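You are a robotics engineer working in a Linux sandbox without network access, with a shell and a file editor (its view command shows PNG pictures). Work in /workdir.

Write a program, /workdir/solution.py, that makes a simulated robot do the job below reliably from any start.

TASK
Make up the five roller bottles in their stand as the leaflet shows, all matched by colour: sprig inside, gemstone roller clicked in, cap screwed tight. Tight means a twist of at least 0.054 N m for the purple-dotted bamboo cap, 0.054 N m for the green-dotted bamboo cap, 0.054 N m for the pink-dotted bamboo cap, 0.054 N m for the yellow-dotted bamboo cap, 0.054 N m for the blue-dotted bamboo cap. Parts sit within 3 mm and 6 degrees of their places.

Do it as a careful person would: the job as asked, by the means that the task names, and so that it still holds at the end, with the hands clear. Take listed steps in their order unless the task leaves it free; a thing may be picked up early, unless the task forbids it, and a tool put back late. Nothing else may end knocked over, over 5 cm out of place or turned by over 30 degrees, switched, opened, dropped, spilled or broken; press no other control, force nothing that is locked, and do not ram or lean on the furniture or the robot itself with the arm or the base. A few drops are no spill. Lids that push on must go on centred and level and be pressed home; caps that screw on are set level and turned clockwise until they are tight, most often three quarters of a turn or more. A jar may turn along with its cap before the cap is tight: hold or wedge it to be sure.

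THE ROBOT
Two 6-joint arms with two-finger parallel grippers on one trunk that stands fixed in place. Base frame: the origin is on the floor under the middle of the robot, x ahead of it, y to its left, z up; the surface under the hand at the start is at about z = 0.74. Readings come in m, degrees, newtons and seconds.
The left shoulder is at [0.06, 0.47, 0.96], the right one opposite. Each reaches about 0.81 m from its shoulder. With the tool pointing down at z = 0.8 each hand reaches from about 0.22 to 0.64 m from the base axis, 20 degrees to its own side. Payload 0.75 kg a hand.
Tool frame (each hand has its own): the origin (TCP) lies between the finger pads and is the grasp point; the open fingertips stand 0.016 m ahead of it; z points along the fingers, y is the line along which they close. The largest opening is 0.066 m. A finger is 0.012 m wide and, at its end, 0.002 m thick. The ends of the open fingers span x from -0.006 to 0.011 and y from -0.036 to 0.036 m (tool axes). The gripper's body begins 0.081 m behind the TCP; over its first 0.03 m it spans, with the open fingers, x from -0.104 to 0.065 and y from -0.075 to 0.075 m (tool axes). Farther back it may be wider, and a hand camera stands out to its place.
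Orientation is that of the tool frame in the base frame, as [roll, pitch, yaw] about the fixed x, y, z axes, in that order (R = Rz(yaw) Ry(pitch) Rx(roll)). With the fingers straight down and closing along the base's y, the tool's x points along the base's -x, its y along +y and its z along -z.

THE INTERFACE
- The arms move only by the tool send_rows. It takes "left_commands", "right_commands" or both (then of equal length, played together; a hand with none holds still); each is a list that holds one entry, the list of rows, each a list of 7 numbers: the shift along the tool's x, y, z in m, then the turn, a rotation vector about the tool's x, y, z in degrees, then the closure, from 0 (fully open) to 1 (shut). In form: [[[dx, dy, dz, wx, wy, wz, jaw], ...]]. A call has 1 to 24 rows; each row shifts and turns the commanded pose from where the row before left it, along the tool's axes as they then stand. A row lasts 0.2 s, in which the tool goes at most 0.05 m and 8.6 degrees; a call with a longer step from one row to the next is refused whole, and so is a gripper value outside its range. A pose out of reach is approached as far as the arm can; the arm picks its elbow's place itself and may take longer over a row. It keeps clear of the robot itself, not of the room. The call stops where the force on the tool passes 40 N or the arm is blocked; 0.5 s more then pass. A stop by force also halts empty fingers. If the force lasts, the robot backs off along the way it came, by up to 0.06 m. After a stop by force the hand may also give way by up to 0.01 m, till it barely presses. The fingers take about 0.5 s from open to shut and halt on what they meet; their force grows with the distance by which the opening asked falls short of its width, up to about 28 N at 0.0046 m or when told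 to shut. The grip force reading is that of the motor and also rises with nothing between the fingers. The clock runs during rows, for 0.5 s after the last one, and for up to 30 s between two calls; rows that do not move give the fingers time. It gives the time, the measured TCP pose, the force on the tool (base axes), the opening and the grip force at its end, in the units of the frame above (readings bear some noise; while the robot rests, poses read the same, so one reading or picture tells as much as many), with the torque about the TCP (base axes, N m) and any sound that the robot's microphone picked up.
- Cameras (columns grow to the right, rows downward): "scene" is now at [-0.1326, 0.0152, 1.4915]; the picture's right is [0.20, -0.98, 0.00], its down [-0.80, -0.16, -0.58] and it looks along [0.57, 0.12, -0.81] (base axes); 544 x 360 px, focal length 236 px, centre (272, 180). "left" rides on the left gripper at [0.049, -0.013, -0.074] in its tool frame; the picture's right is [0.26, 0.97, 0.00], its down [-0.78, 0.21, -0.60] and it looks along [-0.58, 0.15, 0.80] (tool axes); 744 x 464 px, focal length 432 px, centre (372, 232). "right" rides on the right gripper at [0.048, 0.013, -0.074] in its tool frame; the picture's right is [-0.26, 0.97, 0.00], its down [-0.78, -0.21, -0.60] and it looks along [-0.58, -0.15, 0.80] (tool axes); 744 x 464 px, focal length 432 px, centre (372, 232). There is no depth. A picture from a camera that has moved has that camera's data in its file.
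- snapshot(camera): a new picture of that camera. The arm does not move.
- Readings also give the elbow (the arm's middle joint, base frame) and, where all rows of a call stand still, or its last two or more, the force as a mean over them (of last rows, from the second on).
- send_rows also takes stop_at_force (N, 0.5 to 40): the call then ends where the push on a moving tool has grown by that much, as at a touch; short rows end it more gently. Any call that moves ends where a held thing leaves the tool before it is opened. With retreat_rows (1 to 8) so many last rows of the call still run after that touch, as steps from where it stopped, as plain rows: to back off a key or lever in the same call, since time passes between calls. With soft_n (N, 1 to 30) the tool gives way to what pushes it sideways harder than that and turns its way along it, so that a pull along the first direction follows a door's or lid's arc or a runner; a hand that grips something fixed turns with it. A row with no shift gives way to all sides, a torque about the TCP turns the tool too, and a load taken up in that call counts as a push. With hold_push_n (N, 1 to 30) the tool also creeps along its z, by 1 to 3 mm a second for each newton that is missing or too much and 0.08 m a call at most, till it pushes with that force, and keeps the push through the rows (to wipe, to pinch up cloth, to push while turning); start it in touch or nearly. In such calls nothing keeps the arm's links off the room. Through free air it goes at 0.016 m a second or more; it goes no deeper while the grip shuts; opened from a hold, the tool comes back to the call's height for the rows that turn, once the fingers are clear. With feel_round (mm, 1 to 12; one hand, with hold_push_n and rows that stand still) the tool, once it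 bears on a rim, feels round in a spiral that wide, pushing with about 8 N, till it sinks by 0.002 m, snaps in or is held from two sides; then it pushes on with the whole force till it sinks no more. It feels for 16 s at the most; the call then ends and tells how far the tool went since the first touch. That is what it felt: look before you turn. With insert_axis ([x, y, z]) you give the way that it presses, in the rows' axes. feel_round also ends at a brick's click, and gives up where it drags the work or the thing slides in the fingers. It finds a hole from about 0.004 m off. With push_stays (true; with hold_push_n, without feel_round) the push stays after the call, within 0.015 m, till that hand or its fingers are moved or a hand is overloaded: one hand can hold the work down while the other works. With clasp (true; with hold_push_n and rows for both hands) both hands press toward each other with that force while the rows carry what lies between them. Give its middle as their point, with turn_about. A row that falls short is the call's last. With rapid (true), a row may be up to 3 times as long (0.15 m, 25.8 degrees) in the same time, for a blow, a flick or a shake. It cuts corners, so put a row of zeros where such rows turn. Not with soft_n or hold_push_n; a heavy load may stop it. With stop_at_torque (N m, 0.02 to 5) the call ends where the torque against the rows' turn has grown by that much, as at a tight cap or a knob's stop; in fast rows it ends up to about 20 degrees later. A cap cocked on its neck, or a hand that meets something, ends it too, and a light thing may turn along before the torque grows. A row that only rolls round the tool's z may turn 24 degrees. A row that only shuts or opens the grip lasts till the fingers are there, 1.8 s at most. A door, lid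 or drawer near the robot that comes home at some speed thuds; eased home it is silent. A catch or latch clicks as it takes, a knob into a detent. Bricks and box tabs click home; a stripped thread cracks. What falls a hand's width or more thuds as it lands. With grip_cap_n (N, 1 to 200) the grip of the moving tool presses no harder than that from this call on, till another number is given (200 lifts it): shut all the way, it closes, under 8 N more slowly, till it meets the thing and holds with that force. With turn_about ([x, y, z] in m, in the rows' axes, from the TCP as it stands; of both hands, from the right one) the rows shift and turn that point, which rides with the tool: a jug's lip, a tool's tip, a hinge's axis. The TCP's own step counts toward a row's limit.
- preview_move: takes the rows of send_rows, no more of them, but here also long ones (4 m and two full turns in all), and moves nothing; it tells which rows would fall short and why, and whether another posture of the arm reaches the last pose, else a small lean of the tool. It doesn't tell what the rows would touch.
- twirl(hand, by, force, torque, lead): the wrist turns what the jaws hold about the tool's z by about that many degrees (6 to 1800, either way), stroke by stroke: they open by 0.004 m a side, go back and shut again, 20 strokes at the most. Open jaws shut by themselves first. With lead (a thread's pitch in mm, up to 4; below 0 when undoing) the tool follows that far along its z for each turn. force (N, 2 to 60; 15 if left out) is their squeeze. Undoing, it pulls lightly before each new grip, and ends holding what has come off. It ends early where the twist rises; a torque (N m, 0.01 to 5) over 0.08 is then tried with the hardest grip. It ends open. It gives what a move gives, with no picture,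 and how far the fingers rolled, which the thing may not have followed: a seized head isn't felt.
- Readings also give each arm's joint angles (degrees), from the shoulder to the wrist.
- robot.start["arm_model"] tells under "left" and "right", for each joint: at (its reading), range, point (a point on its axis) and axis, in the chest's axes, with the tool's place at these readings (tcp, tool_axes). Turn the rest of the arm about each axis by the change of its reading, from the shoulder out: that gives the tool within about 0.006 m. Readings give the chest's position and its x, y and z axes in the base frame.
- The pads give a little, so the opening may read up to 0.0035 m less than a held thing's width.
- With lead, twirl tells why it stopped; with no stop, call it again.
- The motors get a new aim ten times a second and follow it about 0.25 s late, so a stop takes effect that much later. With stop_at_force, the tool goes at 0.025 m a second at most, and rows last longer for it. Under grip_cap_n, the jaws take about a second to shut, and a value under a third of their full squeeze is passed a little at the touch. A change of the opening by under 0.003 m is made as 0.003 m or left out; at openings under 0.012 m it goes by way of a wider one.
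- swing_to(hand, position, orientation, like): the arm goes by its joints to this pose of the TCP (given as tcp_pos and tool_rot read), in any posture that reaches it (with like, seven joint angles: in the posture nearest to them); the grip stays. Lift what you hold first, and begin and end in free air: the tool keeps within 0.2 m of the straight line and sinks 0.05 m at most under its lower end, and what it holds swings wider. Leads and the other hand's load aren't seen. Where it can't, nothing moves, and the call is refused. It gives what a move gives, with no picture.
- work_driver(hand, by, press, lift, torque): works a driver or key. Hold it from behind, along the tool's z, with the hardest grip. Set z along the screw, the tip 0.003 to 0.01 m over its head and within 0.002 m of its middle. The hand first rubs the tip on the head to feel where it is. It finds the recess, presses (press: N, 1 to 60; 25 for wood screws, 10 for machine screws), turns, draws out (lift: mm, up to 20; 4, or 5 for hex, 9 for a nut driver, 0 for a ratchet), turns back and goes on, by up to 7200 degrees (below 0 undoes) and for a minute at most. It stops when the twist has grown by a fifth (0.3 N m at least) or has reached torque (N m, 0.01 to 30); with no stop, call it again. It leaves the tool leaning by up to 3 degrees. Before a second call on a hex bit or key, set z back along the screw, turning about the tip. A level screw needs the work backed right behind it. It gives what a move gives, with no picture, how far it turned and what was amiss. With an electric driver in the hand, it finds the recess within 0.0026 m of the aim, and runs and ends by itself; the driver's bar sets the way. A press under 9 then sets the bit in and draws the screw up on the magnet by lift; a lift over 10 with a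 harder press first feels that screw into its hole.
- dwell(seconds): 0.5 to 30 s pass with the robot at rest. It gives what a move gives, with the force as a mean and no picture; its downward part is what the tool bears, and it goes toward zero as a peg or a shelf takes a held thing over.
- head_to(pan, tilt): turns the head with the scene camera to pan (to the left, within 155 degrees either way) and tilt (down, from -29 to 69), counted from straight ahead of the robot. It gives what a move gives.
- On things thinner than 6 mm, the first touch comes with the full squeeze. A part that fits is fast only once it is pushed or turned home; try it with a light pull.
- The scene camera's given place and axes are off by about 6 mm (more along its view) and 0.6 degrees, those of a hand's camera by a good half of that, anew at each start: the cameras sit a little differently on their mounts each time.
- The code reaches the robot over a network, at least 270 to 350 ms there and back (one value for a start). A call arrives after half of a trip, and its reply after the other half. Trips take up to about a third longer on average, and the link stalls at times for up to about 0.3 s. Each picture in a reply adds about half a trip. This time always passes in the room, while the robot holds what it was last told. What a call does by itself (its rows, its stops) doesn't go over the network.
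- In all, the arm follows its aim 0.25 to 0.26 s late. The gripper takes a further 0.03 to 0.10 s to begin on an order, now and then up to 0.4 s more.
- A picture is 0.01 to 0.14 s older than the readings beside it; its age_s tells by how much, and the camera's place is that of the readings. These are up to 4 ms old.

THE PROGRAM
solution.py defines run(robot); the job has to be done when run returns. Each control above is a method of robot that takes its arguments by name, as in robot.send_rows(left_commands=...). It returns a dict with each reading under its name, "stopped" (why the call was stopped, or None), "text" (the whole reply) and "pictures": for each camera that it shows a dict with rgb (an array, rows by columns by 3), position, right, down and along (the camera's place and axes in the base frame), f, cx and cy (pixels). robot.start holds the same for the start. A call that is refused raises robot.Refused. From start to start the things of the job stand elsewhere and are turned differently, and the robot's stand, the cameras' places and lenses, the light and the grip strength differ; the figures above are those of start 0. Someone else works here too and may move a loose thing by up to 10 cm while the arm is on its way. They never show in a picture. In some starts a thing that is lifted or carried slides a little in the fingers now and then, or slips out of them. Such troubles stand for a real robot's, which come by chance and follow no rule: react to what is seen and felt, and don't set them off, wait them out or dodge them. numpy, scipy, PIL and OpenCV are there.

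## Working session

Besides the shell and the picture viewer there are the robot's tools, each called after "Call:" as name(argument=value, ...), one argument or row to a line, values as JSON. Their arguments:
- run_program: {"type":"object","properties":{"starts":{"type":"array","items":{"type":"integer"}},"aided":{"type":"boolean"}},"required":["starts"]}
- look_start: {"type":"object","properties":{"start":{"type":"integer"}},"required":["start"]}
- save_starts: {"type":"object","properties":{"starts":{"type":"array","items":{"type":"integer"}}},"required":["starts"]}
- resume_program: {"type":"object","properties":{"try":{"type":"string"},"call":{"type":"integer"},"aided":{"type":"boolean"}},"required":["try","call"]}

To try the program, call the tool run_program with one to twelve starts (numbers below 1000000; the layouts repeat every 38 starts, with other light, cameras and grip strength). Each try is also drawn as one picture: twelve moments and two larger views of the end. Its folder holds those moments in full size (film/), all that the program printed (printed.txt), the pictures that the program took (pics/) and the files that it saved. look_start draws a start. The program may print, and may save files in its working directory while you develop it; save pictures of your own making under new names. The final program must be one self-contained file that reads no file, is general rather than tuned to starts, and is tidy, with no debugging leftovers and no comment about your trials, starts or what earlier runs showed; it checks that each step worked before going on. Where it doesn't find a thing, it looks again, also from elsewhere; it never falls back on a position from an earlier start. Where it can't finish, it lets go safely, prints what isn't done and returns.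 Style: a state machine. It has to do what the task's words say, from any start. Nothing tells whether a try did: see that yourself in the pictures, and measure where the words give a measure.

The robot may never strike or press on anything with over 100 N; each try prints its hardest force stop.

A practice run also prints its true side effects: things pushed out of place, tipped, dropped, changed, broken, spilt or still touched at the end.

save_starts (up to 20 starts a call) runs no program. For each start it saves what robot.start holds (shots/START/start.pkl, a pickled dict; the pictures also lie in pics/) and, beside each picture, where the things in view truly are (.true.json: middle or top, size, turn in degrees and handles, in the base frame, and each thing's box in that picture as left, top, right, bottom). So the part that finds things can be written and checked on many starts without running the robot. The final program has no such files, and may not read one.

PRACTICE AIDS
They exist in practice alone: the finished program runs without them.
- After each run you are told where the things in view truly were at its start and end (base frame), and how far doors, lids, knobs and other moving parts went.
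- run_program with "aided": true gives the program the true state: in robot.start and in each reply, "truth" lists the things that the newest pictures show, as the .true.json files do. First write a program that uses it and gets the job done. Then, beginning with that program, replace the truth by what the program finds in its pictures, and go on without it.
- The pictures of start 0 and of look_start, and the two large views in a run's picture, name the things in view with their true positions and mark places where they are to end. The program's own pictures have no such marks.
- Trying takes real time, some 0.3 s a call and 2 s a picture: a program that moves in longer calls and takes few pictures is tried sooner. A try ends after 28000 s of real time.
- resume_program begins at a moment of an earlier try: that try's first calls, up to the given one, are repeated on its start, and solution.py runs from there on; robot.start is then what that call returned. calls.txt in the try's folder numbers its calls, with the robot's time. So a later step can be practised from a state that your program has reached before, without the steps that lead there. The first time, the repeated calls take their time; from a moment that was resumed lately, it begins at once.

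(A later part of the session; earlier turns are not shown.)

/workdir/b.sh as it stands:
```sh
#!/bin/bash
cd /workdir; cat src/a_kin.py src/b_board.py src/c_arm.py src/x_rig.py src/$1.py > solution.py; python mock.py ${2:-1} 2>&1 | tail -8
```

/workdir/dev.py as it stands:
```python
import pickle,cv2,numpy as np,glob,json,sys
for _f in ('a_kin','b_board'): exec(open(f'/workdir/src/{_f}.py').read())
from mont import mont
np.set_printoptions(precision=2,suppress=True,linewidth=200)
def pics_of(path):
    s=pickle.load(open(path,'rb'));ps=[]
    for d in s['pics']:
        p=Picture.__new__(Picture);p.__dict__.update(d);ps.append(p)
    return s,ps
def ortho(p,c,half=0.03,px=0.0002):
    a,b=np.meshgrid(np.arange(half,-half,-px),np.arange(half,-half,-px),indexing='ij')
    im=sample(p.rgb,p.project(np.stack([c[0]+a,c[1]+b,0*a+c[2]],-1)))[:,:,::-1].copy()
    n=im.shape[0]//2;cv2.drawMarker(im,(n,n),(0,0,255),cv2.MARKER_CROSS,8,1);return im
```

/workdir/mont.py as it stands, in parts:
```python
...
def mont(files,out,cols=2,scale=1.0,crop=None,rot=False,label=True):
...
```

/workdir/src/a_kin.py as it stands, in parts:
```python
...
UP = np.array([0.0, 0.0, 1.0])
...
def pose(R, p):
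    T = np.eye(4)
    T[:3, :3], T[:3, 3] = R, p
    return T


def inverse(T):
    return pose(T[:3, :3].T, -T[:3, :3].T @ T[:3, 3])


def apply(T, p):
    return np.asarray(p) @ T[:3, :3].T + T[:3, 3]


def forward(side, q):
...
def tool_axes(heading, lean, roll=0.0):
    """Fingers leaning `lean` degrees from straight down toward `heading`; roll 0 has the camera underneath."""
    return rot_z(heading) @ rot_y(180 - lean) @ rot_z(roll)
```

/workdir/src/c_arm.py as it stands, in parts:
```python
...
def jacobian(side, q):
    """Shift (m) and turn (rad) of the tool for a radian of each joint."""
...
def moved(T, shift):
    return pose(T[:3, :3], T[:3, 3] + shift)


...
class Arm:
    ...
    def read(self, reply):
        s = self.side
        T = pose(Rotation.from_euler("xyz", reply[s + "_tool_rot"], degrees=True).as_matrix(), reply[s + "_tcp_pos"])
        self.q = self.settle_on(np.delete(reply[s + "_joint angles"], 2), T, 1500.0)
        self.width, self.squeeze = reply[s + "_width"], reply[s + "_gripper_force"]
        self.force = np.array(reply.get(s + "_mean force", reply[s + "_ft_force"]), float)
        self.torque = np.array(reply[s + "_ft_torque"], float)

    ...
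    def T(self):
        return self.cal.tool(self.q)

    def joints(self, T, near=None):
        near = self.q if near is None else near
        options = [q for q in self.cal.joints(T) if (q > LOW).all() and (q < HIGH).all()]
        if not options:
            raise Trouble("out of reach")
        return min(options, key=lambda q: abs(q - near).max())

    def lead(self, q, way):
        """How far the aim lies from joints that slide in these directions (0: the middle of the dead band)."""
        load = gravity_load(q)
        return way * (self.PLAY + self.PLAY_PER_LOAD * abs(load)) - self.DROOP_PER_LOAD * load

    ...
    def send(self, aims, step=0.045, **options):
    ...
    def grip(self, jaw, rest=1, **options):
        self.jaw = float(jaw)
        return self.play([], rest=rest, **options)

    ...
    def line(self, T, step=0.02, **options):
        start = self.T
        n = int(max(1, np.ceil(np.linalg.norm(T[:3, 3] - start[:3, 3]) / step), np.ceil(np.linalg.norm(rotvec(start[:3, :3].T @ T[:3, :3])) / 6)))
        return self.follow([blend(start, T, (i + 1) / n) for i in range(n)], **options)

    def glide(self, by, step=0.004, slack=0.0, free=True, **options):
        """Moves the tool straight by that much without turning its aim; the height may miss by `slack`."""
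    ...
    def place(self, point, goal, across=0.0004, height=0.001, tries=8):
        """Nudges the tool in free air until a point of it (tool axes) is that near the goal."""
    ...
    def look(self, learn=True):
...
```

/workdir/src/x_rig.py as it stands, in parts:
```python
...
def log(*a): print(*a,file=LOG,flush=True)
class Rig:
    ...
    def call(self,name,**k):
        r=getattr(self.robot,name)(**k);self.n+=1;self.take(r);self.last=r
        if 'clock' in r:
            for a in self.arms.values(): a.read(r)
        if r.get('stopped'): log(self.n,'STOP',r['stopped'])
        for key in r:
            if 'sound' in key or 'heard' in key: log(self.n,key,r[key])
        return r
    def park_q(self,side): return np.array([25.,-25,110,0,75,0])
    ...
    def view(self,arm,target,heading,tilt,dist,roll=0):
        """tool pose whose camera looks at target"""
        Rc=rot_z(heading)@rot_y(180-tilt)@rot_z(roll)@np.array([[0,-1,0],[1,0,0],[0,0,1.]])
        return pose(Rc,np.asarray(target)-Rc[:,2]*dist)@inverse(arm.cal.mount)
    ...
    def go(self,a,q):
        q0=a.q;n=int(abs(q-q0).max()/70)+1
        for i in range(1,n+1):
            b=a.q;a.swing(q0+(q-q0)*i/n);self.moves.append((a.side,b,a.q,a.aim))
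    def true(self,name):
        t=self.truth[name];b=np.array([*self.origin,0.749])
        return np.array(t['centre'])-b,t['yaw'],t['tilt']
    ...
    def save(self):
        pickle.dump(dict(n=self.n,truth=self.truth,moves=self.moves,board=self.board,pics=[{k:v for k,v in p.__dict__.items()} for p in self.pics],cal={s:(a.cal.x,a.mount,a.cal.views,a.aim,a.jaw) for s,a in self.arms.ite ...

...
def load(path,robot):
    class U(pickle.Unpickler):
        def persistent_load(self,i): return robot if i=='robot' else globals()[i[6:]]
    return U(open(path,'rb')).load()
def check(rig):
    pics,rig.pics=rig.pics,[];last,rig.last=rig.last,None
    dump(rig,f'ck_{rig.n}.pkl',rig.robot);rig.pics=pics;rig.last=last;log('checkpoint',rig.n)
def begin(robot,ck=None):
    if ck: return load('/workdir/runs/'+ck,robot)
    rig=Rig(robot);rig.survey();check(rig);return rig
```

```bash
cd /workdir; cut -c1-220 runs/012_start1/log.txt | sed 's/  */ /g'; cat > t14.py <<'E'
from dev import *
exec(open('src/c_arm.py').read())
D=pickle.load(open('runs/012_start1/D.pkl','rb'))
for d in D[7:]:
    tau=-jacobian('right',d['q']).T@np.r_[d['F'],d['M']]
    print(d['tag'],(d['T'][:3,3]*1000).round(1),'gap',d['aim']-d['q'],'tau',tau,'F',d['F'].round(1))
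E
python t14.py | sed 's/  */ /g'
```

```text
[-0.87 -1.42 -2.07] [-0.17 -0.33 -0.08] down [-0.24 -0.52 -5.71]
[ 0.28 0.14 -0.66] down [-0.3 -0.19 -3.09]
[-0.51 -0.69 -0.95] [-0.51 -0.6 -0.55] [0.19 0.11 0.73] down [-0.71 -0.38 -5.11]
[-0.98 -2.16 -2.67] [1.09 0.66 2.08] [-0.33 -0.17 -1.22] [0.5 0.77 1.27] [-0.12 -0.01 -1.14] [-0.41 -0.43 -1.73] [-0.69 -1.08 -0.6 ] [0.01 0.17 0.27] down [-0.35 -0.34 -4.76]
[0.52 0.61 1.29] [0.87 1.13 0.84] [-0.03 0. -1.43] [-0.71 -0.99 -1.9 ] [-0.32 -0.62 0.3 ] [0.66 0.96 1.02] [-0.84 -1.41 -2.6 ] [-0.62 -0.92 -0. ] [1.34 2.02 3.02] down [ 1.01 0.55 -3.3 ]
[ 0.55 -0.46 1.96] [ 0.71 -0.1 -0.41] [ 0.02 -0.51 1.58] [ 0.39 0.16 -0.58] [ 0.01 -0.2 0.96] down [ 1.02 -0.33 -3.79]
[ 0.19 -0.18 1.95] [0.75 0.37 0.18] [ 0.23 -0.26 -1.22] [-0.07 -0.33 -1.31] [ 0.16 -0.07 1.12] [-0.05 1.35 0.17] [-0.64 0.25 -1.42] [-0.52 -0.67 -0.27] [0.35 0.25 1.39] down [ 0.23 0.52 -3.65]
[-0.47 -0.36 -1.86] [ 0.23 0.14 -0.18] down [-0.19 -0.28 -4.22]
[56.31 42.43 81.88 2.42 54.01 4.35]
[-40.43 -39.49 21.57] [-1.02 -1.51 0.96]
[-40.53 -38.9 20.15] [-0.83 -1.65 1.22]
[-40.71 -38.99 16.89] [-1.5 -2.67 1.01]
[-40.35 -38.49 16.07] [-1.9 -4.36 4.26]
[-40.34 -38.5 15.98] [-4.21 -7.23 9.06]
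[-40.23 -38.49 15.98] [-3.86 -7.06 12.34]
[-40.22 -38.38 15.96] [ -6.21 -10.36 14.77]
[-40.23 -38.39 15.86] [ -7.4 -12.34 18.56]
141 STOP stopped in row 3 (right hand): the force on the tool passed its limit at 42 N (the readings are from after the stop); the commanded pose is now the measured one
down [-40.2 -38.4 15.9] gap [ 0.06 0.36 -0.11 -0.05 -1.49 -0.08] tau [ 0.23 6.39 -0.79 0.06 -2.9 -0. ] F [ -7.4 -12.3 18.6]
j5 [-40.3 -38.4 15.9] gap [ 0.05 0.28 0.05 -0.06 -0.5 -0.09] tau [ 0.14 5.43 0.77 0.05 -1.37 0.02] F [-3.6 -6.2 13.6]
j5 [-40.3 -38.5 16. ] gap [ 0.06 0.25 0.13 -0.06 0.61 -0.09] tau [ 0.08 4.65 2.59 -0.03 0.29 0. ] F [0.5 0.5 8.8]
j5 [-40.3 -38.4 16. ] gap [ 0.06 0.24 0.14 -0.06 -0.63 -0.09] tau [ 0.23 5.17 1.59 0.02 -0.71 0.02] F [-1.6 -3.3 11.8]
j5 [-40.1 -38.3 15.9] gap [ 0. 0.31 -0. 0.14 -1.61 -0.27] tau [-0.11 7.97 0.39 -0.12 -2.74 -0.03] F [ -7. -10.5 21.4]
j5 [-39.3 -37.3 15.8] gap [ 0. 0.31 -0.02 0.16 -2.46 -0.47] tau [ 0.04 8.18 -1.54 -0.05 -4.37 -0.04] F [-10.6 -16.5 25.1]
j5 [-40.1 -34.8 16.3] gap [ 0. -1.23 -0.36 0. 0. 0. ] tau [ 0.02 10.54 -1.34 -0.04 -4.54 -0.02] F [-13.2 -20.7 30.2]
j5 [-39.3 -34. 15.9] gap [-0.15 0.54 -0.49 -0.02 -1.03 -0.36] tau [-0.32 9.18 0.73 -0.15 -2.99 -0.05] F [ -7.8 -10.8 24.4]
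j5 [-39.5 -34.1 15.9] gap [-0.15 0.49 -0.38 -0.03 0.01 -0.37] tau [-0.47 7.02 1.69 -0.29 -1.32 -0.08] F [-4.4 -4.9 16.8]
j4 [-39.3 -34.1 15.9] gap [ 0.39 0.46 -0.34 0.37 -0.03 0.45] tau [ 0.52 6.83 1.9 0.2 -1.08 0.07] F [-2. -5.2 15.9]
j4 [-38.7 -34.1 16.1] gap [ 0.96 0.43 -0.27 0.77 -0.09 0.47] tau [ 1.28 7.05 1.99 0.45 -1.18 0.12] F [-0.5 -6. 16.6]
j4 [-38.9 -34.1 16.1] gap [ 0.5 0.41 -0.2 0.15 -0.16 -0.49] tau [ 0.31 7.36 2.04 -0.11 -1.18 -0.09] F [-2.8 -5.2 17.2]
j4 [-39.2 -34.2 15.7] gap [ 0.02 0.35 -0.15 -0.46 -0.25 -0.25] tau [-0.57 6.24 1.78 -0.35 -0.95 -0.09] F [-3.7 -3.4 14.4]
j4 [-39.8 -33.7 15.9] gap [-0.64 0.38 -0.14 -0.69 -0.24 -0.22] tau [-1.3 6.97 2.56 -0.59 -0.73 -0.11] F [-4. -1.1 15.5]
j4 [-40. -33.5 15.9] gap [-1.34 0.36 -0.13 -0.64 -0.27 -0.4 ] tau [-2.05 5.71 1.72 -0.79 -0.88 -0.07] F [-5.6 -1. 13.3]
j4 [-39.7 -33.7 15.9] gap [-0.81 0.37 -0.13 -0.13 -0.26 0.02] tau [-1.21 6.69 2.56 -0.39 -0.6 0.03] F [-3.4 -1. 14.7]
j4 [-39.1 -34. 16. ] gap [-0.24 0.37 -0.09 0.36 -0.29 0.17] tau [-0.27 6.66 1.95 -0.05 -0.98 0.06] F [-3.1 -4. 15.3]
j1 [-39.1 -33.8 16. ] gap [ 0.49 0.35 -0.06 0.37 -0.3 0.16] tau [ 0.26 6.87 1.94 0.05 -1.15 0.01] F [-2.3 -4.7 16.1]
j1 [-39.2 -33.8 16.1] gap [ 1.16 0.42 -0.18 0.58 -0.13 -0.05] tau [ 1.18 8.23 2.75 0.35 -0.97 -0.03] F [-0.7 -5.3 18.5]
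j1 [-39.2 -33.9 16. ] gap [ 0.47 0.43 -0.23 0.4 -0.09 0.14] tau [ 0.54 7.36 2.5 0.23 -0.88 0.07] F [-1.2 -4.1 16.6]
j1 [-39. -34. 16.] gap [-0.11 0.44 -0.25 -0.03 -0.09 0.46] tau [-0.31 6.76 1.69 -0.1 -1.23 0.03] F [-3.7 -4.8 16.1]
j1 [-38.8 -34.3 16. ] gap [-0.83 0.39 -0.14 -0.02 -0.25 0.16] tau [-1.02 6.2 1.88 -0.39 -0.86 0.02] F [-4. -2.7 14.2]
j1 [-38.6 -34.5 15.8] gap [-1.44 0.37 -0.15 -0.33 -0.23 0.33] tau [-1.88 6.43 1.72 -0.63 -1.13 0.06] F [-5.8 -2.5 15.1]
j1 [-38.6 -34.4 15.8] gap [-0.78 0.32 -0.04 -0.11 -0.37 0.01] tau [-1.54 6.33 1.18 -0.6 -1.44 -0.02] F [-6.4 -4.3 15.5]
j1 [-38.6 -34.3 15.9] gap [-0.02 0.32 -0.03 -0.15 -0.37 0.03] tau [-0.24 7.21 1.99 -0.15 -1.21 -0.03] F [-3.5 -4.5 16.9]
j3 [-38.7 -34.2 15.8] gap [-0.02 0.3 0.58 -0.16 -0.36 0.03] tau [-0.54 8.87 3.34 -0.29 -0.86 -0.04] F [-2.9 -2.5 19.6]
j3 [-38.7 -34.2 15.9] gap [-0.04 0.4 1.01 -0.13 -0.16 0.07] tau [-0.3 9.55 4.71 -0.23 -0.11 -0.02] F [-0.5 0.4 19.5]
j3 [-38.6 -34.2 15.9] gap [-0.03 0.35 0.51 -0.13 -0.28 0.07] tau [-0.25 8.06 3.11 -0.18 -0.64 -0.03] F [-2.2 -2.5 17.5]
j3 [-38.6 -34.2 15.8] gap [-0.05 0.19 0.23 -0.06 -0.69 0.03] tau [-0.52 7.28 1.58 -0.3 -1.49 -0.03] F [-4.9 -5.7 17.5]
j3 [-38.6 -34.1 15.9] gap [-0.1 0.14 -0.28 0.08 -0.79 -0.14] tau [-0.6 6.05 -0.27 -0.23 -2.48 -0.05] F [-7.4 -9.2 17. ]
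j3 [-38.5 -34. 15.9] gap [-0.09 -0. -0.58 0.08 -1.16 -0.14] tau [-0.55 5.97 -1.79 -0.27 -3.6 -0.07] F [-10.3 -13.7 19. ]
j3 [-38.6 -33.9 15.6] gap [-0.08 -0.04 0.02 -0.03 -1.13 -0.05] tau [-0.32 7.83 0.38 -0.1 -2.76 -0. ] F [ -7.2 -10. 21.1]
j3 [-38.6 -34. 15.7] gap [-0.07 0.24 0.08 -0.04 -0.42 0.02] tau [-0.39 8.65 2.14 -0.17 -1.71 0.01] F [-4.7 -5.9 20.8]
```

```bash
cd /workdir; cat > src/x8.py <<'E'
def run(robot):
    rig=begin(robot,'010_start1/ck_58.pkl');L,R=rig.arms['left'],rig.arms['right']
    q0=np.array([45,38,62,0,50,0.]);rig.go(R,q0);t=np.array([-1,1,0])/2**.5
    def sweep(name,row,n,j,k=1,**o):
        v=[]
        for i in range(n):
            b=R.q[j];rig.call('send_rows',right_commands=[[[float(x)/k for x in row]]*k],**o);v.append(R.q[j]-b)
        log(name,' '.join('%d'%round(x*100) for x in v))
    rig.call('send_rows',right_commands=[[[0,0.005,0,0,0,2,0]]])
    sweep('y .2mm (2.0)',[0,0.0002,0,0,0,0,0],30,0)
    sweep('y 1mm (10)',[0,0.001,0,0,0,0,0],16,0)
    sweep('y 3mm (30)',[0,0.003,0,0,0,0,0],10,0)
    rig.call('send_rows',right_commands=[[[0,0,0,0,0,3,0]]])
    sweep('wz .05',[0,0,0,0,0,0.05,0],30,5)
    sweep('wz 1',[0,0,0,0,0,1,0],12,5)
    sweep('wz 8',[0,0,0,0,0,8,0],6,5)
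E
./b.sh x8
```

```text
calls 107
```

Call:
resume_program(
  try="runs/010_start1",
  call=58,
)

```text
start 1: the program ran to its end; ended at 180 s after 107 calls; force stops 0; side effects: none; picture: runs/013_start1/film.png
truly, at the start (base frame, m): lavender roller bottle middle [0.362, 0.292, 0.793], turned -107.0 degrees; lavender sprig middle [0.3, 0.229, 0.78], turned -90.0 degrees; rosemary roller bottle middle [0.484, 0.263, 0.793], turned -27.0 degrees; heather roller bottle middle [0.512, 0.149, 0.793], turned 118.0 degrees; heather sprig middle [0.3, 0.193, 0.78], turned -90.0 degrees; goldenrod roller bottle middle [0.354, 0.139, 0.793], turned -102.0 degrees; goldenrod sprig middle [0.3, 0.265, 0.78], turned -90.0 degrees; cornflower roller bottle middle [0.484, 0.219, 0.793], turned 97.0 degrees; amethyst roller ball middle [0.554, -0.202, 0.747], turned -60.0 degrees; purple-dotted bamboo cap middle [0.509, -0.189, 0.76], turned 44.0 degrees; jade roller ball middle [0.423, -0.32, 0.756], turned -34.0 degrees; green-dotted bamboo cap middle [0.443, -0.28, 0.761], turned -109.0 degrees; pink-dotted bamboo cap middle [0.339, -0.28, 0.761], turned -48.0 degrees; citrine roller ball middle [0.291, -0.389, 0.747], turned -141.0 degrees; yellow-dotted bamboo cap middle [0.434, -0.223, 0.761], turned 74.0 degrees; lapis roller ball middle [0.473, -0.33, 0.756], turned -50.0 degrees
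truly, at the end (base frame, m): lavender roller bottle middle [0.362, 0.292, 0.793], turned -107.0 degrees; rosemary roller bottle middle [0.484, 0.263, 0.793], turned -27.0 degrees; heather roller bottle middle [0.512, 0.149, 0.793], turned 118.0 degrees; goldenrod roller bottle middle [0.354, 0.139, 0.793], turned -102.0 degrees; cornflower roller bottle middle [0.484, 0.219, 0.793], turned 97.0 degrees; amethyst roller ball middle [0.554, -0.202, 0.747], turned -60.0 degrees; purple-dotted bamboo cap middle [0.509, -0.189, 0.76], turned 44.0 degrees; green-dotted bamboo cap middle [0.443, -0.28, 0.761], turned -109.0 degrees; pink-dotted bamboo cap middle [0.339, -0.28, 0.761], turned -48.0 degrees; yellow-dotted bamboo cap middle [0.434, -0.223, 0.761], turned 74.0 degrees; blue-dotted bamboo cap middle [0.384, -0.163, 0.761], turned -171.0 degrees; roller bottle stand middle [0.415, -0.015, 0.763], turned -90.0 degrees; blue work board middle [0.375, -0.015, 0.753], turned -90.0 degrees; roller bottle leaflet middle [0.681, 0.046, 0.873], turned -88.0 degrees; candle cup middle [0.48, 0.445, 0.766], turned -90.0 degrees; drip dish middle [0.48, 0.52, 0.756], turned -90.0 degrees
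```

```bash
cd /workdir; cat runs/013_start1/log.txt
```

```text
y .2mm (2.0) 2 0 1 1 1 1 1 2 0 7 1 1 0 20 1 0 1 0 1 0 -2 8 3 0 0 0 7 1 2 1
y 1mm (10) 9 11 2 16 3 15 24 4 8 20 9 10 8 10 15 19
y 3mm (30) 37 22 39 19 41 23 47 33 32 33
wz .05 1 0 1 0 0 0 0 -3 47 -1 0 0 0 0 0 0 43 0 0 0 0 0 0 9 0 0 0 0 71 0
wz 1 37 121 118 112 95 107 36 162 48 104 97 101
wz 8 829 809 800 794 797 812
```

```bash
cd /workdir; cat > src/x8.py <<'E'
def run(robot):
    rig=begin(robot,'010_start1/ck_58.pkl');L,R=rig.arms['left'],rig.arms['right']
    q0=np.array([45,38,62,0,50,0.]);rig.go(R,q0)
    def sweep(name,rows,n,js):
        v=[]
        for i in range(n):
            b=R.q.copy();rig.call('send_rows',right_commands=[[[float(x) for x in row] for row in rows]]);v.append(R.q-b)
        for j in js: log(name,'j%d'%(j+1),' '.join('%d'%round(x[j]*100) for x in v))
    W=lambda a,n:[[0,0,0,0,0,a,0],[0,0,0,0,0,-a,0]]*n
    rig.call('send_rows',right_commands=[[[0,0.005,0,0,0,2,0]]])
    sweep('y .3mm wig1.4x2',[[0,0.0003,0,0,0,0,0]]+W(1.4,2),14,[0,3,5])
    sweep('y 1mm wig1.4x2',[[0,0.001,0,0,0,0,0]]+W(1.4,2),10,[0,3,5])
    sweep('y 1mm wig3x1',[[0,0.001,0,0,0,0,0]]+W(3,1),10,[0,3,5])
    sweep('z 1mm wig1.4x2',[[0,0,0.001,0,0,0,0]]+W(1.4,2),20,[1,2,4])
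    sweep('z 1mm',[[0,0,0.001,0,0,0,0]]+W(0,2),12,[1,2,4])
    sweep('wy .1 wig',[[0,0,0,0,0.1,0,0]]+W(1.4,2),16,[1,2,4])
E
./b.sh x8
```

```text
calls 84
```

Call:
resume_program(
  try="runs/010_start1",
  call=58,
)

```text
start 1: the program ran to its end; ended at 219 s after 84 calls; force stops 0; side effects: none; picture: runs/014_start1/film.png
truly, at the start (base frame, m): lavender roller bottle middle [0.362, 0.292, 0.793], turned -107.0 degrees; lavender sprig middle [0.3, 0.229, 0.78], turned -90.0 degrees; rosemary roller bottle middle [0.484, 0.263, 0.793], turned -27.0 degrees; heather roller bottle middle [0.512, 0.149, 0.793], turned 118.0 degrees; heather sprig middle [0.3, 0.193, 0.78], turned -90.0 degrees; goldenrod roller bottle middle [0.354, 0.139, 0.793], turned -102.0 degrees; goldenrod sprig middle [0.3, 0.265, 0.78], turned -90.0 degrees; cornflower roller bottle middle [0.484, 0.219, 0.793], turned 97.0 degrees; amethyst roller ball middle [0.554, -0.202, 0.747], turned -60.0 degrees; purple-dotted bamboo cap middle [0.509, -0.189, 0.76], turned 44.0 degrees; jade roller ball middle [0.423, -0.32, 0.756], turned -34.0 degrees; green-dotted bamboo cap middle [0.443, -0.28, 0.761], turned -109.0 degrees; pink-dotted bamboo cap middle [0.339, -0.28, 0.761], turned -48.0 degrees; citrine roller ball middle [0.291, -0.389, 0.747], turned -141.0 degrees; yellow-dotted bamboo cap middle [0.434, -0.223, 0.761], turned 74.0 degrees; lapis roller ball middle [0.473, -0.33, 0.756], turned -50.0 degrees
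truly, at the end (base frame, m): lavender roller bottle middle [0.362, 0.292, 0.793], turned -107.0 degrees; rosemary roller bottle middle [0.484, 0.263, 0.793], turned -27.0 degrees; heather roller bottle middle [0.512, 0.149, 0.793], turned 118.0 degrees; goldenrod roller bottle middle [0.354, 0.139, 0.793], turned -102.0 degrees; cornflower roller bottle middle [0.484, 0.219, 0.793], turned 97.0 degrees; amethyst roller ball middle [0.554, -0.202, 0.747], turned -60.0 degrees; purple-dotted bamboo cap middle [0.509, -0.189, 0.76], turned 44.0 degrees; green-dotted bamboo cap middle [0.443, -0.28, 0.761], turned -109.0 degrees; pink-dotted bamboo cap middle [0.339, -0.28, 0.761], turned -48.0 degrees; yellow-dotted bamboo cap middle [0.434, -0.223, 0.761], turned 74.0 degrees; blue-dotted bamboo cap middle [0.384, -0.163, 0.761], turned -171.0 degrees; roller bottle stand middle [0.415, -0.015, 0.763], turned -90.0 degrees; roller bottle leaflet middle [0.681, 0.046, 0.873], turned -88.0 degrees; blue work board middle [0.375, -0.015, 0.753], turned -90.0 degrees; candle cup middle [0.48, 0.445, 0.766], turned -90.0 degrees; drip dish middle [0.48, 0.52, 0.756], turned -90.0 degrees
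```

```bash
cd /workdir; cat runs/014_start1/log.txt
```

```text
y .3mm wig1.4x2 j1 7 2 6 2 8 -1 1 2 1 0 14 1 2 18
y .3mm wig1.4x2 j4 -42 18 -18 3 -4 8 -15 9 8 10 -20 -9 11 -32
y .3mm wig1.4x2 j6 50 18 13 -28 47 -59 33 -11 -12 29 -10 69 -27 1
y 1mm wig1.4x2 j1 0 8 3 16 13 9 7 17 12 15
y 1mm wig1.4x2 j4 21 -10 -5 -13 -4 -7 -3 0 -17 -37
y 1mm wig1.4x2 j6 16 -12 41 -11 3 43 -28 45 43 -22
y 1mm wig3x1 j1 -1 20 8 3 10 17 15 14 7 9
y 1mm wig3x1 j4 16 -2 -5 -14 2 -9 -34 -5 -2 -1
y 1mm wig3x1 j6 17 43 -18 38 0 2 56 -5 37 -29
z 1mm wig1.4x2 j2 6 1 31 12 4 35 14 14 36 11 11 14 5 18 11 33 19 34 8 -1
z 1mm wig1.4x2 j3 7 0 -66 0 0 -2 -37 -2 -38 -2 0 -5 -8 -2 -22 -32 -21 -43 36 0
z 1mm wig1.4x2 j5 -39 0 34 -62 14 -28 39 -38 37 -26 16 -54 28 13 -2 -2 -10 20 -57 30
z 1mm j2 3 5 34 24 10 6 15 6 31 3 48 2
z 1mm j3 -10 -5 -17 -44 -7 2 -5 -6 -14 -3 -51 -4
z 1mm j5 -2 -5 2 -1 0 -7 -10 -13 -4 -3 1 -2
wy .1 wig j2 42 22 -2 1 3 8 6 8 7 2 13 10 -2 2 9 6
wy .1 wig j3 -57 -34 16 -9 -15 -50 -23 -5 -19 -4 -44 12 -2 -25 -19 -16
wy .1 wig j5 29 -12 36 17 19 49 3 16 6 24 45 -12 10 50 1 41
```

```bash
cd /workdir; cat >> src/x_rig.py <<'E'
def grasp_pose(point,heading,lean,roll=0,at=(0.003,0,0.006)):
    Rm=tool_axes(heading,lean,roll);return pose(Rm,np.asarray(point)-Rm@np.array(at))
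def azimuth(arm,p): return np.degrees(np.arctan2(*(np.asarray(p)-arm.cal.shoulder)[1::-1]))
NEAR=np.array([0,0,90,0,60,0])
def over(rig,a,T,h=0.08):
    X=moved(T,[0,0,max(h,0.17-T[2,3])]);rig.go(a,a.joints(X,NEAR))
def shot(rig,a,tag=''):
    p=a.look(False);p.tag=tag;rig.pics.append(p);cv2.imwrite(f'{rig.n:03d}_{tag}.png',p.rgb[::-1,::-1,::-1]);return p
def watch(rig,a,target,heading,tilt=65,dist=0.14):
    T=rig.view(a,np.asarray(target),heading,tilt,dist);over(rig,a,T,0.05);a.line(T);log('watch',T[:3,3],a.q)
def tr(rig,*names):
    for n in names:
        for k in rig.truth:
            if k.startswith(n): c,y,t=rig.true(k);log('  true',k,c*1000,y,t)
def st(a,tag,pt=np.zeros(3)): log(a.rig.n,tag,apply(a.T,pt)*1000,'F',a.force,'w %.1f'%(a.width*1000),a.squeeze,[v for k,v in a.rig.last.items() if 'sound' in k or 'hear' in k])
def away(rig,a):
    a.line(moved(a.T,[0,0,max(0.03,0.17-a.T[2,3])]));rig.go(a,rig.park_q(a.side))
E
cat > src/x9.py <<'E'
def run(robot):
    rig=begin(robot,'010_start1/ck_58.pkl');L,R=rig.arms['left'],rig.arms['right']
    try:
        hole=np.array([0.045,0,0.028]);b=rig.true('heather roller bottle')[0];b[2]=0
        G=grasp_pose(b+[0,0,0.06],azimuth(L,b)-20,25);L.grip(0.35);over(rig,L,G);L.line(moved(G,[0,0,0.06]));shot(rig,L,'above')
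        L.line(moved(G,[0,0,0.008]),0.01);L.place(np.zeros(3),G[:3,3]);st(L,'at');shot(rig,L,'at')
        L.grip(1,4,grip_cap_n=15);st(L,'grip');foot=apply(inverse(L.T),b);axis=L.T[:3,:3].T@UP;log('foot',foot*1000);foot[1]=0;shot(rig,L,'held');tr(rig,'heather roller')
        L.line(moved(L.T,[0,0,0.11]));shot(rig,L,'lifted');tr(rig,'heather roller');log(apply(L.T,foot+axis*0.044)*1000)
        Rm=tool_axes(azimuth(L,hole),25);P=pose(Rm,hole-Rm@foot);L.line(moved(P,[0,0,0.09]),0.03);L.line(moved(P,[0,0,0.015]));L.glide([0,0,-0.005])
        watch(rig,R,hole+[0,0,0.03],35,60,0.17)
        L.place(foot,hole+[0,0,0.003],0.0004,0.0015);st(L,'hover',foot);shot(rig,L,'hoverL');shot(rig,R,'hoverR');tr(rig,'heather roller')
        for k in range(9):
            d=hole-apply(L.T,foot);L.glide(np.r_[d[:2]*0.5,-0.004],free=False,rest=2);st(L,'down',foot)
            if L.force[2]>6: break
        shot(rig,R,'inR');tr(rig,'heather roller','roller bottle stand')
        L.grip(0.4,3);L.line(moved(L.T,[0,0,0.08]));shot(rig,R,'relR');tr(rig,'heather roller','roller bottle stand');check(rig)
        s=np.array([-0.075,0.208,0.056]);G=grasp_pose(s,-60,25,at=(0.004,0,0.011));L.grip(0.7);over(rig,L,G);L.line(moved(G,[0,0,0.03]));shot(rig,L,'sprig')
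        L.line(moved(G,[0,0,0.005]),0.01);L.place(np.zeros(3),G[:3,3]);L.grip(1,4,grip_cap_n=5);st(L,'grip');shot(rig,L,'sprigheld')
        foot=apply(inverse(L.T),s*[1,1,0]);foot[1]=0;L.line(moved(L.T,[0,0,0.11]));shot(rig,L,'sprigup');tr(rig,'heather sprig')
        top=rig.true('heather roller bottle')[0]+[0,0,0.044];P=pose(Rm,top-Rm@foot);L.line(moved(P,[0,0,0.02]),0.03);L.place(foot,top+[0,0,0.004],0.0007,0.002);shot(rig,R,'sprigR');shot(rig,L,'sprigL')
        L.glide([0,0,-0.045]);st(L,'in',foot);shot(rig,R,'sprigin');L.grip(0.75,3);st(L,'open');L.line(moved(L.T,[0,0,0.05]));shot(rig,R,'sprigdone');shot(rig,L,'neck');tr(rig,'heather');log(rig.last.keys())
        away(rig,L);check(rig)
    finally: rig.save()
E
./b.sh x9; tail -5 /tmp/mk/log.txt
```

```text
calls 67
136 open [139.72 165.88 102.64] F [ 0.2 -0.5  0. ] w 66.0 0.1 []
  true heather roller bottle [137. 164.  44.] 118.0 0
  true heather sprig [-75. 208.  31.] -90.0 0
dict_keys(['pictures', 'text', 'truth', 'stopped'])
checkpoint 141
```

Call:
resume_program(
  try="runs/010_start1",
  call=58,
  aided=true,
)

```text
start 1: the program crashed; ended at 98 s after 22 calls; force stops 0; side effects: rb bottle2 is still touched; rb bottle2 does not stay where it was left; picture: runs/015_start1/film.png
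truly, at the start (base frame, m): lavender roller bottle middle [0.362, 0.292, 0.793], turned -107.0 degrees; lavender sprig middle [0.3, 0.229, 0.78], turned -90.0 degrees; rosemary roller bottle middle [0.484, 0.263, 0.793], turned -27.0 degrees; heather roller bottle middle [0.512, 0.149, 0.793], turned 118.0 degrees; heather sprig middle [0.3, 0.193, 0.78], turned -90.0 degrees; goldenrod roller bottle middle [0.354, 0.139, 0.793], turned -102.0 degrees; goldenrod sprig middle [0.3, 0.265, 0.78], turned -90.0 degrees; cornflower roller bottle middle [0.484, 0.219, 0.793], turned 97.0 degrees; amethyst roller ball middle [0.554, -0.202, 0.747], turned -60.0 degrees; purple-dotted bamboo cap middle [0.509, -0.189, 0.76], turned 44.0 degrees; jade roller ball middle [0.423, -0.32, 0.756], turned -34.0 degrees; green-dotted bamboo cap middle [0.443, -0.28, 0.761], turned -109.0 degrees; pink-dotted bamboo cap middle [0.339, -0.28, 0.761], turned -48.0 degrees; citrine roller ball middle [0.291, -0.389, 0.747], turned -141.0 degrees; yellow-dotted bamboo cap middle [0.434, -0.223, 0.761], turned 74.0 degrees; lapis roller ball middle [0.473, -0.33, 0.756], turned -50.0 degrees
truly, at the end (base frame, m): lavender roller bottle middle [0.362, 0.292, 0.793], turned -107.0 degrees; rosemary roller bottle middle [0.484, 0.263, 0.793], turned -27.0 degrees; heather roller bottle middle [0.423, -0.011, 0.831], turned 120.0 degrees; goldenrod roller bottle middle [0.354, 0.139, 0.793], turned -101.0 degrees; cornflower roller bottle middle [0.484, 0.219, 0.793], turned 97.0 degrees; amethyst roller ball middle [0.554, -0.202, 0.747], turned -60.0 degrees; purple-dotted bamboo cap middle [0.509, -0.189, 0.76], turned 44.0 degrees; green-dotted bamboo cap middle [0.443,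 -0.28, 0.761], turned -109.0 degrees; pink-dotted bamboo cap middle [0.339, -0.28, 0.761], turned -48.0 degrees; yellow-dotted bamboo cap middle [0.434, -0.223, 0.761], turned 74.0 degrees; lapis roller ball middle [0.473, -0.33, 0.756], turned -50.0 degrees; blue-dotted bamboo cap middle [0.384, -0.163, 0.761], turned -171.0 degrees; roller bottle stand middle [0.415, -0.015, 0.763], turned -90.0 degrees; blue work board middle [0.375, -0.015, 0.753], turned -90.0 degrees; roller bottle leaflet middle [0.681, 0.046, 0.873], turned -88.0 degrees
Traceback (most recent call last):
  File "solution.py", line 618, in run
    watch(rig,R,hole+[0,0,0.03],35,60,0.17)
    ~~~~~^^^^^^^^^^^^^^^^^^^^^^^^^^^^^^^^^^
  File "solution.py", line 601, in watch
    T=rig.view(a,np.asarray(target),heading,tilt,dist);over(rig,a,T,0.05);a.line(T);log('watch',T[:3,3],a.q)
                                                       ~~~~^^^^^^^^^^^^^^
  File "solution.py", line 597, in over
    X=moved(T,[0,0,max(h,0.17-T[2,3])]);rig.go(a,a.joints(X,NEAR))
                                        ~~~~~~^^^^^^^^^^^^^^^^^^^^
  File "solution.py", line 565, in go
    b=a.q;a.swing(q0+(q-q0)*i/n);self.moves.append((a.side,b,a.q,a.aim))
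          ~~~~~~~^^^^^^^^^^^^^^^
  File "solution.py", line 450, in swing
    reply = self.rig.call("swing_to", hand=self.side, position=[float(v) for v in T[:3, 3]], like=[float(v) for v in np.insert(aim, 2, 0)],
  File "solution.py", line 529, in call
    r=getattr(self.robot,name)(**k);self.n+=1;self.take(r);self.last=r
Refused: it found no way there; nothing moved
```

```bash
cd /workdir; cat runs/015_start1/log.txt | sed 's/  */ /g'; ls runs/015_start1/*.png | xargs -n1 basename | tr '\n' ' '
```

```text
71 at [136.91 164.28 65.96] F [ 2.2 -1.6 -0.8] w 42.8 0.0 []
73 grip [136.13 165.09 64.05] F [ 2.84 -1.59 -0.26] w 22.4 12.6 []
foot [25.02 0.47 58.98]
 true heather roller bottle [136. 164. 44.] 118.0 1
 true heather roller bottle [134. 163. 154.] 118.0 1
[133.63 162.86 153.62]
062_above.png 072_at.png 074_held.png 076_lifted.png film.png 
```

```bash
cd /workdir; python - <<'E'
s=open('src/x_rig.py').read()
s=s.replace("""    T=rig.view(a,np.asarray(target),heading,tilt,dist);over(rig,a,T,0.05);a.line(T);log('watch',T[:3,3],a.q)""","""    for d in (0,0.03,0.06,0.1):
        T=rig.view(a,np.asarray(target),heading,tilt,dist+d)
        try: rig.go(a,a.joints(moved(T,[0,0,max(0,0.15-T[2,3])]),NEAR));a.line(T);break
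        except (rig.robot.Refused,Trouble) as e: log('watch',e)
    log('watch',T[:3,3],a.q)""")
open('src/x_rig.py','w').write(s)
s=open('src/x9.py').read()
s=s.replace("watch(rig,R,hole+[0,0,0.03],35,60,0.17)","watch(rig,R,hole+[0,0,0.04],65,72,0.21)")
open('src/x9.py','w').write(s)
E
./b.sh x9; grep watch /tmp/mk/log.txt
```

```text
calls 68
watch [-0.   -0.11  0.1 ] [ 42.97  16.72 119.33  53.49  13.9  -85.83]
```

Call:
resume_program(
  try="runs/010_start1",
  call=58,
  aided=true,
)

```text
start 1: the program ran to its end; ended at 161 s after 72 calls; force stops 0; side effects: none; picture: runs/016_start1/film.png
truly, at the start (base frame, m): lavender roller bottle middle [0.362, 0.292, 0.793], turned -107.0 degrees; lavender sprig middle [0.3, 0.229, 0.78], turned -90.0 degrees; rosemary roller bottle middle [0.484, 0.263, 0.793], turned -27.0 degrees; heather roller bottle middle [0.512, 0.149, 0.793], turned 118.0 degrees; heather sprig middle [0.3, 0.193, 0.78], turned -90.0 degrees; goldenrod roller bottle middle [0.354, 0.139, 0.793], turned -102.0 degrees; goldenrod sprig middle [0.3, 0.265, 0.78], turned -90.0 degrees; cornflower roller bottle middle [0.484, 0.219, 0.793], turned 97.0 degrees; amethyst roller ball middle [0.554, -0.202, 0.747], turned -60.0 degrees; purple-dotted bamboo cap middle [0.509, -0.189, 0.76], turned 44.0 degrees; jade roller ball middle [0.423, -0.32, 0.756], turned -34.0 degrees; green-dotted bamboo cap middle [0.443, -0.28, 0.761], turned -109.0 degrees; pink-dotted bamboo cap middle [0.339, -0.28, 0.761], turned -48.0 degrees; citrine roller ball middle [0.291, -0.389, 0.747], turned -141.0 degrees; yellow-dotted bamboo cap middle [0.434, -0.223, 0.761], turned 74.0 degrees; lapis roller ball middle [0.473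, -0.33, 0.756], turned -50.0 degrees
truly, at the end (base frame, m): lavender roller bottle middle [0.362, 0.292, 0.793], turned -107.0 degrees; rosemary roller bottle middle [0.484, 0.263, 0.793], turned -27.0 degrees; heather roller bottle middle [0.42, -0.015, 0.799], turned 116.0 degrees; heather sprig middle [0.42, -0.014, 0.79], turned -58.0 degrees; goldenrod roller bottle middle [0.354, 0.139, 0.793], turned -102.0 degrees; cornflower roller bottle middle [0.484, 0.219, 0.793], turned 97.0 degrees; amethyst roller ball middle [0.554, -0.202, 0.747], turned -60.0 degrees; purple-dotted bamboo cap middle [0.509, -0.189, 0.76], turned 44.0 degrees; jade roller ball middle [0.423, -0.32, 0.756], turned -34.0 degrees; green-dotted bamboo cap middle [0.443, -0.28, 0.761], turned -109.0 degrees; pink-dotted bamboo cap middle [0.339, -0.28, 0.761], turned -48.0 degrees; yellow-dotted bamboo cap middle [0.434, -0.223, 0.761], turned 74.0 degrees; blue-dotted bamboo cap middle [0.384, -0.163, 0.761], turned -171.0 degrees; roller bottle stand middle [0.415, -0.015, 0.763], turned -90.0 degrees; blue work board middle [0.375, -0.015, 0.753], turned -90.0 degrees; roller bottle leaflet middle [0.681, 0.046, 0.873], turned -88.0 degrees
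```

```bash
cd /workdir; cat runs/016_start1/log.txt | sed 's/  */ /g'; ls runs/016_start1/*.png | xargs -n1 basename | tr '\n' ' '
```

```text
71 at [137.83 164.68 66.41] F [-3. 2. -0.5] w 42.8 0.1 []
73 grip [138.46 163.56 67.08] F [-1.32 0.82 0.16] w 22.4 13.4 []
foot [29.31 -0.56 60.36]
 true heather roller bottle [138. 163. 44.] 118.0 0
 true heather roller bottle [135. 163. 155.] 118.0 0
[134.05 163.33 154.25]
watch [-0. -0.11 0.1 ] [ 42.85 16.93 119.41 52.94 14.11 -85.76]
89 hover [45.83 0.03 31.63] F [-2.1 2.9 -1.2] w 22.4 12.1 []
 true heather roller bottle [46. -1. 76.] 120.0 0
92 down [45.64 -0.97 27.72] F [ 0.46 -0.82 0.43] w 22.4 12.9 []
93 down [46.82 -2.19 27.48] F [-0.14 0.47 4.2 ] w 22.4 13.0 []
94 down [48.02 -2.99 26.86] F [-0.03 0.53 5.75] w 22.4 12.2 []
95 down [49.3 -4.85 26.6 ] F [ 1.22 -1.09 10.4 ] w 22.4 12.2 []
 true heather roller bottle [48. -4. 71.] 117.0 4
 true roller bottle stand [40. 0. 14.] -90.0 0
 true heather roller bottle [45. 0. 50.] 116.0 0
 true roller bottle stand [40. 0. 14.] -90.0 0
checkpoint 99
113 grip [-76.28 209.9 66.74] F [ 0.6 -1.06 -0.39] w 5.4 3.7 []
 true heather sprig [-75. 210. 141.] -87.0 3
123 in [45.11 -0.5 53.3 ] F [ 0.4 -1.9 1.5] w 5.8 3.4 []
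125 open [ 42.63 2.76 118.18] F [ 0.67 -0.74 0.71] w 16.7 0.0 []
 true heather roller bottle [45. 0. 50.] 116.0 0
 true heather sprig [45. 1. 41.] -58.0 11
dict_keys(['stopped', 'text', 'taken', 'truth', 'pictures'])
checkpoint 130
062_above.png 072_at.png 074_held.png 076_lifted.png 090_hoverL.png 091_hoverR.png 096_inR.png 099_relR.png 103_sprig.png 114_sprigheld.png 116_sprigup.png 121_sprigR.png 122_sprigL.png 124_sprigin.png 127_sprigdone.png 128_neck.png film.png 
```

```bash
cd /workdir; python -c "
from mont import mont
import glob
r='runs/016_start1/'
mont([r+f for f in ['072_at.png','090_hoverL.png','091_hoverR.png','114_sprigheld.png','121_sprigR.png','122_sprigL.png','127_sprigdone.png','128_neck.png']],'v/m.png',4,1.0,[172,0,572,464])"
```

```text
(no output)
```

View /workdir/v/m.png

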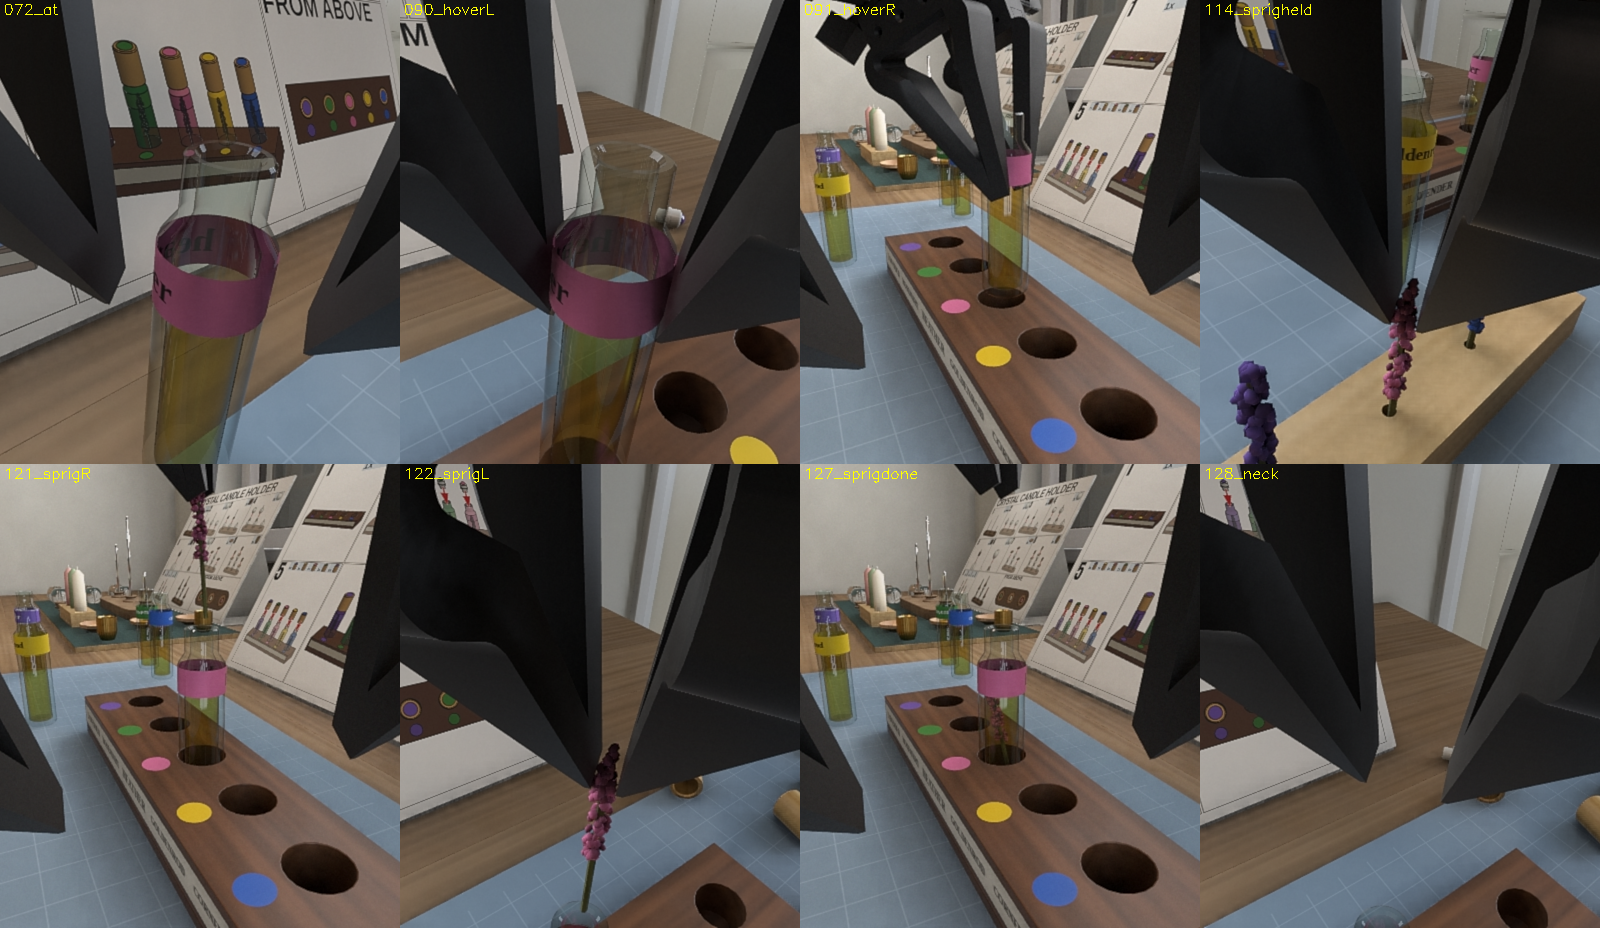

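```bash
cd /workdir; python - <<'E'
s=open('src/x_rig.py').read()
s=s.replace("""        for key in r:
            if 'sound' in key or 'heard' in key: log(self.n,key,r[key])
""","""        if name!='snapshot':
            for l in r.get('text','').split('\\n'):
                if l.strip() and not l.startswith(('left','right','clock','chest','head pan','truth')) and not r.get('stopped'): log(self.n,'TEXT',l[:300])
""")
s=s.replace(",[v for k,v in a.rig.last.items() if 'sound' in k or 'hear' in k])",")")
s+='''
KJ=np.array([1.35,4.6,4.0,0.55,1.45,0.17])
def push_aim(a,q,point,F):
    T=forward(a.side,q);f=np.array([0,0,-F]);return q+a.lead(q,0)+jacobian(a.side,q).T@np.r_[f,np.cross(T[:3,:3]@point,f)]/KJ
def hv(d): return np.array([np.cos(np.radians(d)),np.sin(np.radians(d)),0])
'''
open('src/x_rig.py','w').write(s)
E
cat > src/x10.py <<'E'
def run(robot):
    rig=begin(robot,'016_start1/ck_130.pkl');L,R=rig.arms['left'],rig.arms['right']
    try:
        top=np.array([0.045,0,0.094]);c=np.array([-0.106,-0.1,0.007]);d=hv(170)
        R.line(moved(R.T,[0,0,0.05]));T=rig.view(R,c,80,10,0.125);over(rig,R,T);R.line(T);shot(rig,R,'rollertop');R.line(moved(T,[0,0,0.1]))
        at=np.array([0.004,0,0.013]);G=grasp_pose(c+d*0.004,-10,54,at=at);R.grip(0.62);over(rig,R,G);R.line(moved(G,[0,0,0.03]));R.line(moved(G,[0,0,0.005]),0.01)
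        R.place(np.zeros(3),G[:3,3],0.0005,0.0006,12);st(R,'at',at);shot(rig,R,'at');R.grip(1,4,grip_cap_n=15);st(R,'grip',at);shot(rig,R,'held');tr(rig,'rose q')
        foot=apply(inverse(R.T),c-d*0.011);foot[1]=0;log('foot',foot*1000)
        R.line(moved(R.T,[0,0,0.14]));shot(rig,R,'up');tr(rig,'rose q')
        Rm=tool_axes(azimuth(R,top),36);P=pose(Rm,top-Rm@foot);over(rig,R,P,0.06);R.line(moved(P,[0,0,0.012]))
        watch(rig,L,top,-65,75,0.17)
        R.place(foot,top+[0,0,0.003],0.0004,0.0015);st(R,'hover',foot);shot(rig,R,'hoverR');shot(rig,L,'hoverL');tr(rig,'rose q','heather r');rig.foot=foot;check(rig)
        for k in range(5):
            R.glide([0,0,-0.003],free=False,rest=2);st(R,'down',foot)
            if R.force[2]>3: break
        shot(rig,L,'inL');tr(rig,'rose q','heather r');q0=R.q.copy()
        for F in (3,6,9,12,15,18,21,25,29):
            r=R.send([push_aim(R,q0,foot,F)],rest=3);st(R,'press %d'%F,foot)
            if r['stopped']: break
        shot(rig,L,'pressL');tr(rig,'rose q','heather r','roller bottle stand')
        R.send([push_aim(R,R.q,foot,0)],rest=2);R.grip(0.6,3);R.line(moved(R.T,[0,0,0.03]));shot(rig,L,'relL');shot(rig,R,'relR');tr(rig,'rose q','heather r','roller bottle stand');check(rig)
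    finally: rig.save()
E
./b.sh x10; grep watch /tmp/mk/log.txt
```

```text
calls 45
watch [0.01 0.07 0.11] [ 47.8   24.61 104.75  37.31  20.28 -70.4 ]
```

Call:
resume_program(
  try="runs/016_start1",
  call=130,
  aided=true,
)

```text
start 1: the program ran to its end; ended at 236 s after 59 calls; force stops 0; side effects: none; picture: runs/017_start1/film.png
truly, at the start (base frame, m): lavender roller bottle middle [0.362, 0.292, 0.793], turned -107.0 degrees; lavender sprig middle [0.3, 0.229, 0.78], turned -90.0 degrees; rosemary roller bottle middle [0.484, 0.263, 0.793], turned -27.0 degrees; heather roller bottle middle [0.512, 0.149, 0.793], turned 118.0 degrees; heather sprig middle [0.3, 0.193, 0.78], turned -90.0 degrees; goldenrod roller bottle middle [0.354, 0.139, 0.793], turned -102.0 degrees; goldenrod sprig middle [0.3, 0.265, 0.78], turned -90.0 degrees; cornflower roller bottle middle [0.484, 0.219, 0.793], turned 97.0 degrees; amethyst roller ball middle [0.554, -0.202, 0.747], turned -60.0 degrees; purple-dotted bamboo cap middle [0.509, -0.189, 0.76], turned 44.0 degrees; jade roller ball middle [0.423, -0.32, 0.756], turned -34.0 degrees; green-dotted bamboo cap middle [0.443, -0.28, 0.761], turned -109.0 degrees; pink-dotted bamboo cap middle [0.339, -0.28, 0.761], turned -48.0 degrees; citrine roller ball middle [0.291, -0.389, 0.747], turned -141.0 degrees; yellow-dotted bamboo cap middle [0.434, -0.223, 0.761], turned 74.0 degrees; lapis roller ball middle [0.473, -0.33, 0.756], turned -50.0 degrees
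truly, at the end (base frame, m): lavender roller bottle middle [0.362, 0.292, 0.793], turned -107.0 degrees; heather roller bottle middle [0.42, -0.015, 0.799], turned 116.0 degrees; heather sprig middle [0.42, -0.014, 0.79], turned -58.0 degrees; goldenrod roller bottle middle [0.354, 0.139, 0.793], turned -102.0 degrees; purple-dotted bamboo cap middle [0.509, -0.189, 0.76], turned 44.0 degrees; green-dotted bamboo cap middle [0.443, -0.28, 0.761], turned -109.0 degrees; rose quartz roller ball middle [0.269, -0.115, 0.756], turned -120.0 degrees; pink-dotted bamboo cap middle [0.339, -0.28, 0.761], turned -48.0 degrees; yellow-dotted bamboo cap middle [0.434, -0.223, 0.761], turned 74.0 degrees; lapis roller ball middle [0.473, -0.33, 0.756], turned -50.0 degrees; blue-dotted bamboo cap middle [0.384, -0.163, 0.761], turned -171.0 degrees; roller bottle stand middle [0.415, -0.015, 0.763], turned -90.0 degrees; blue work board middle [0.375, -0.015, 0.753], turned -90.0 degrees; roller bottle leaflet middle [0.681, 0.046, 0.873], turned -88.0 degrees; candle cup middle [0.48, 0.445, 0.766], turned -90.0 degrees
```

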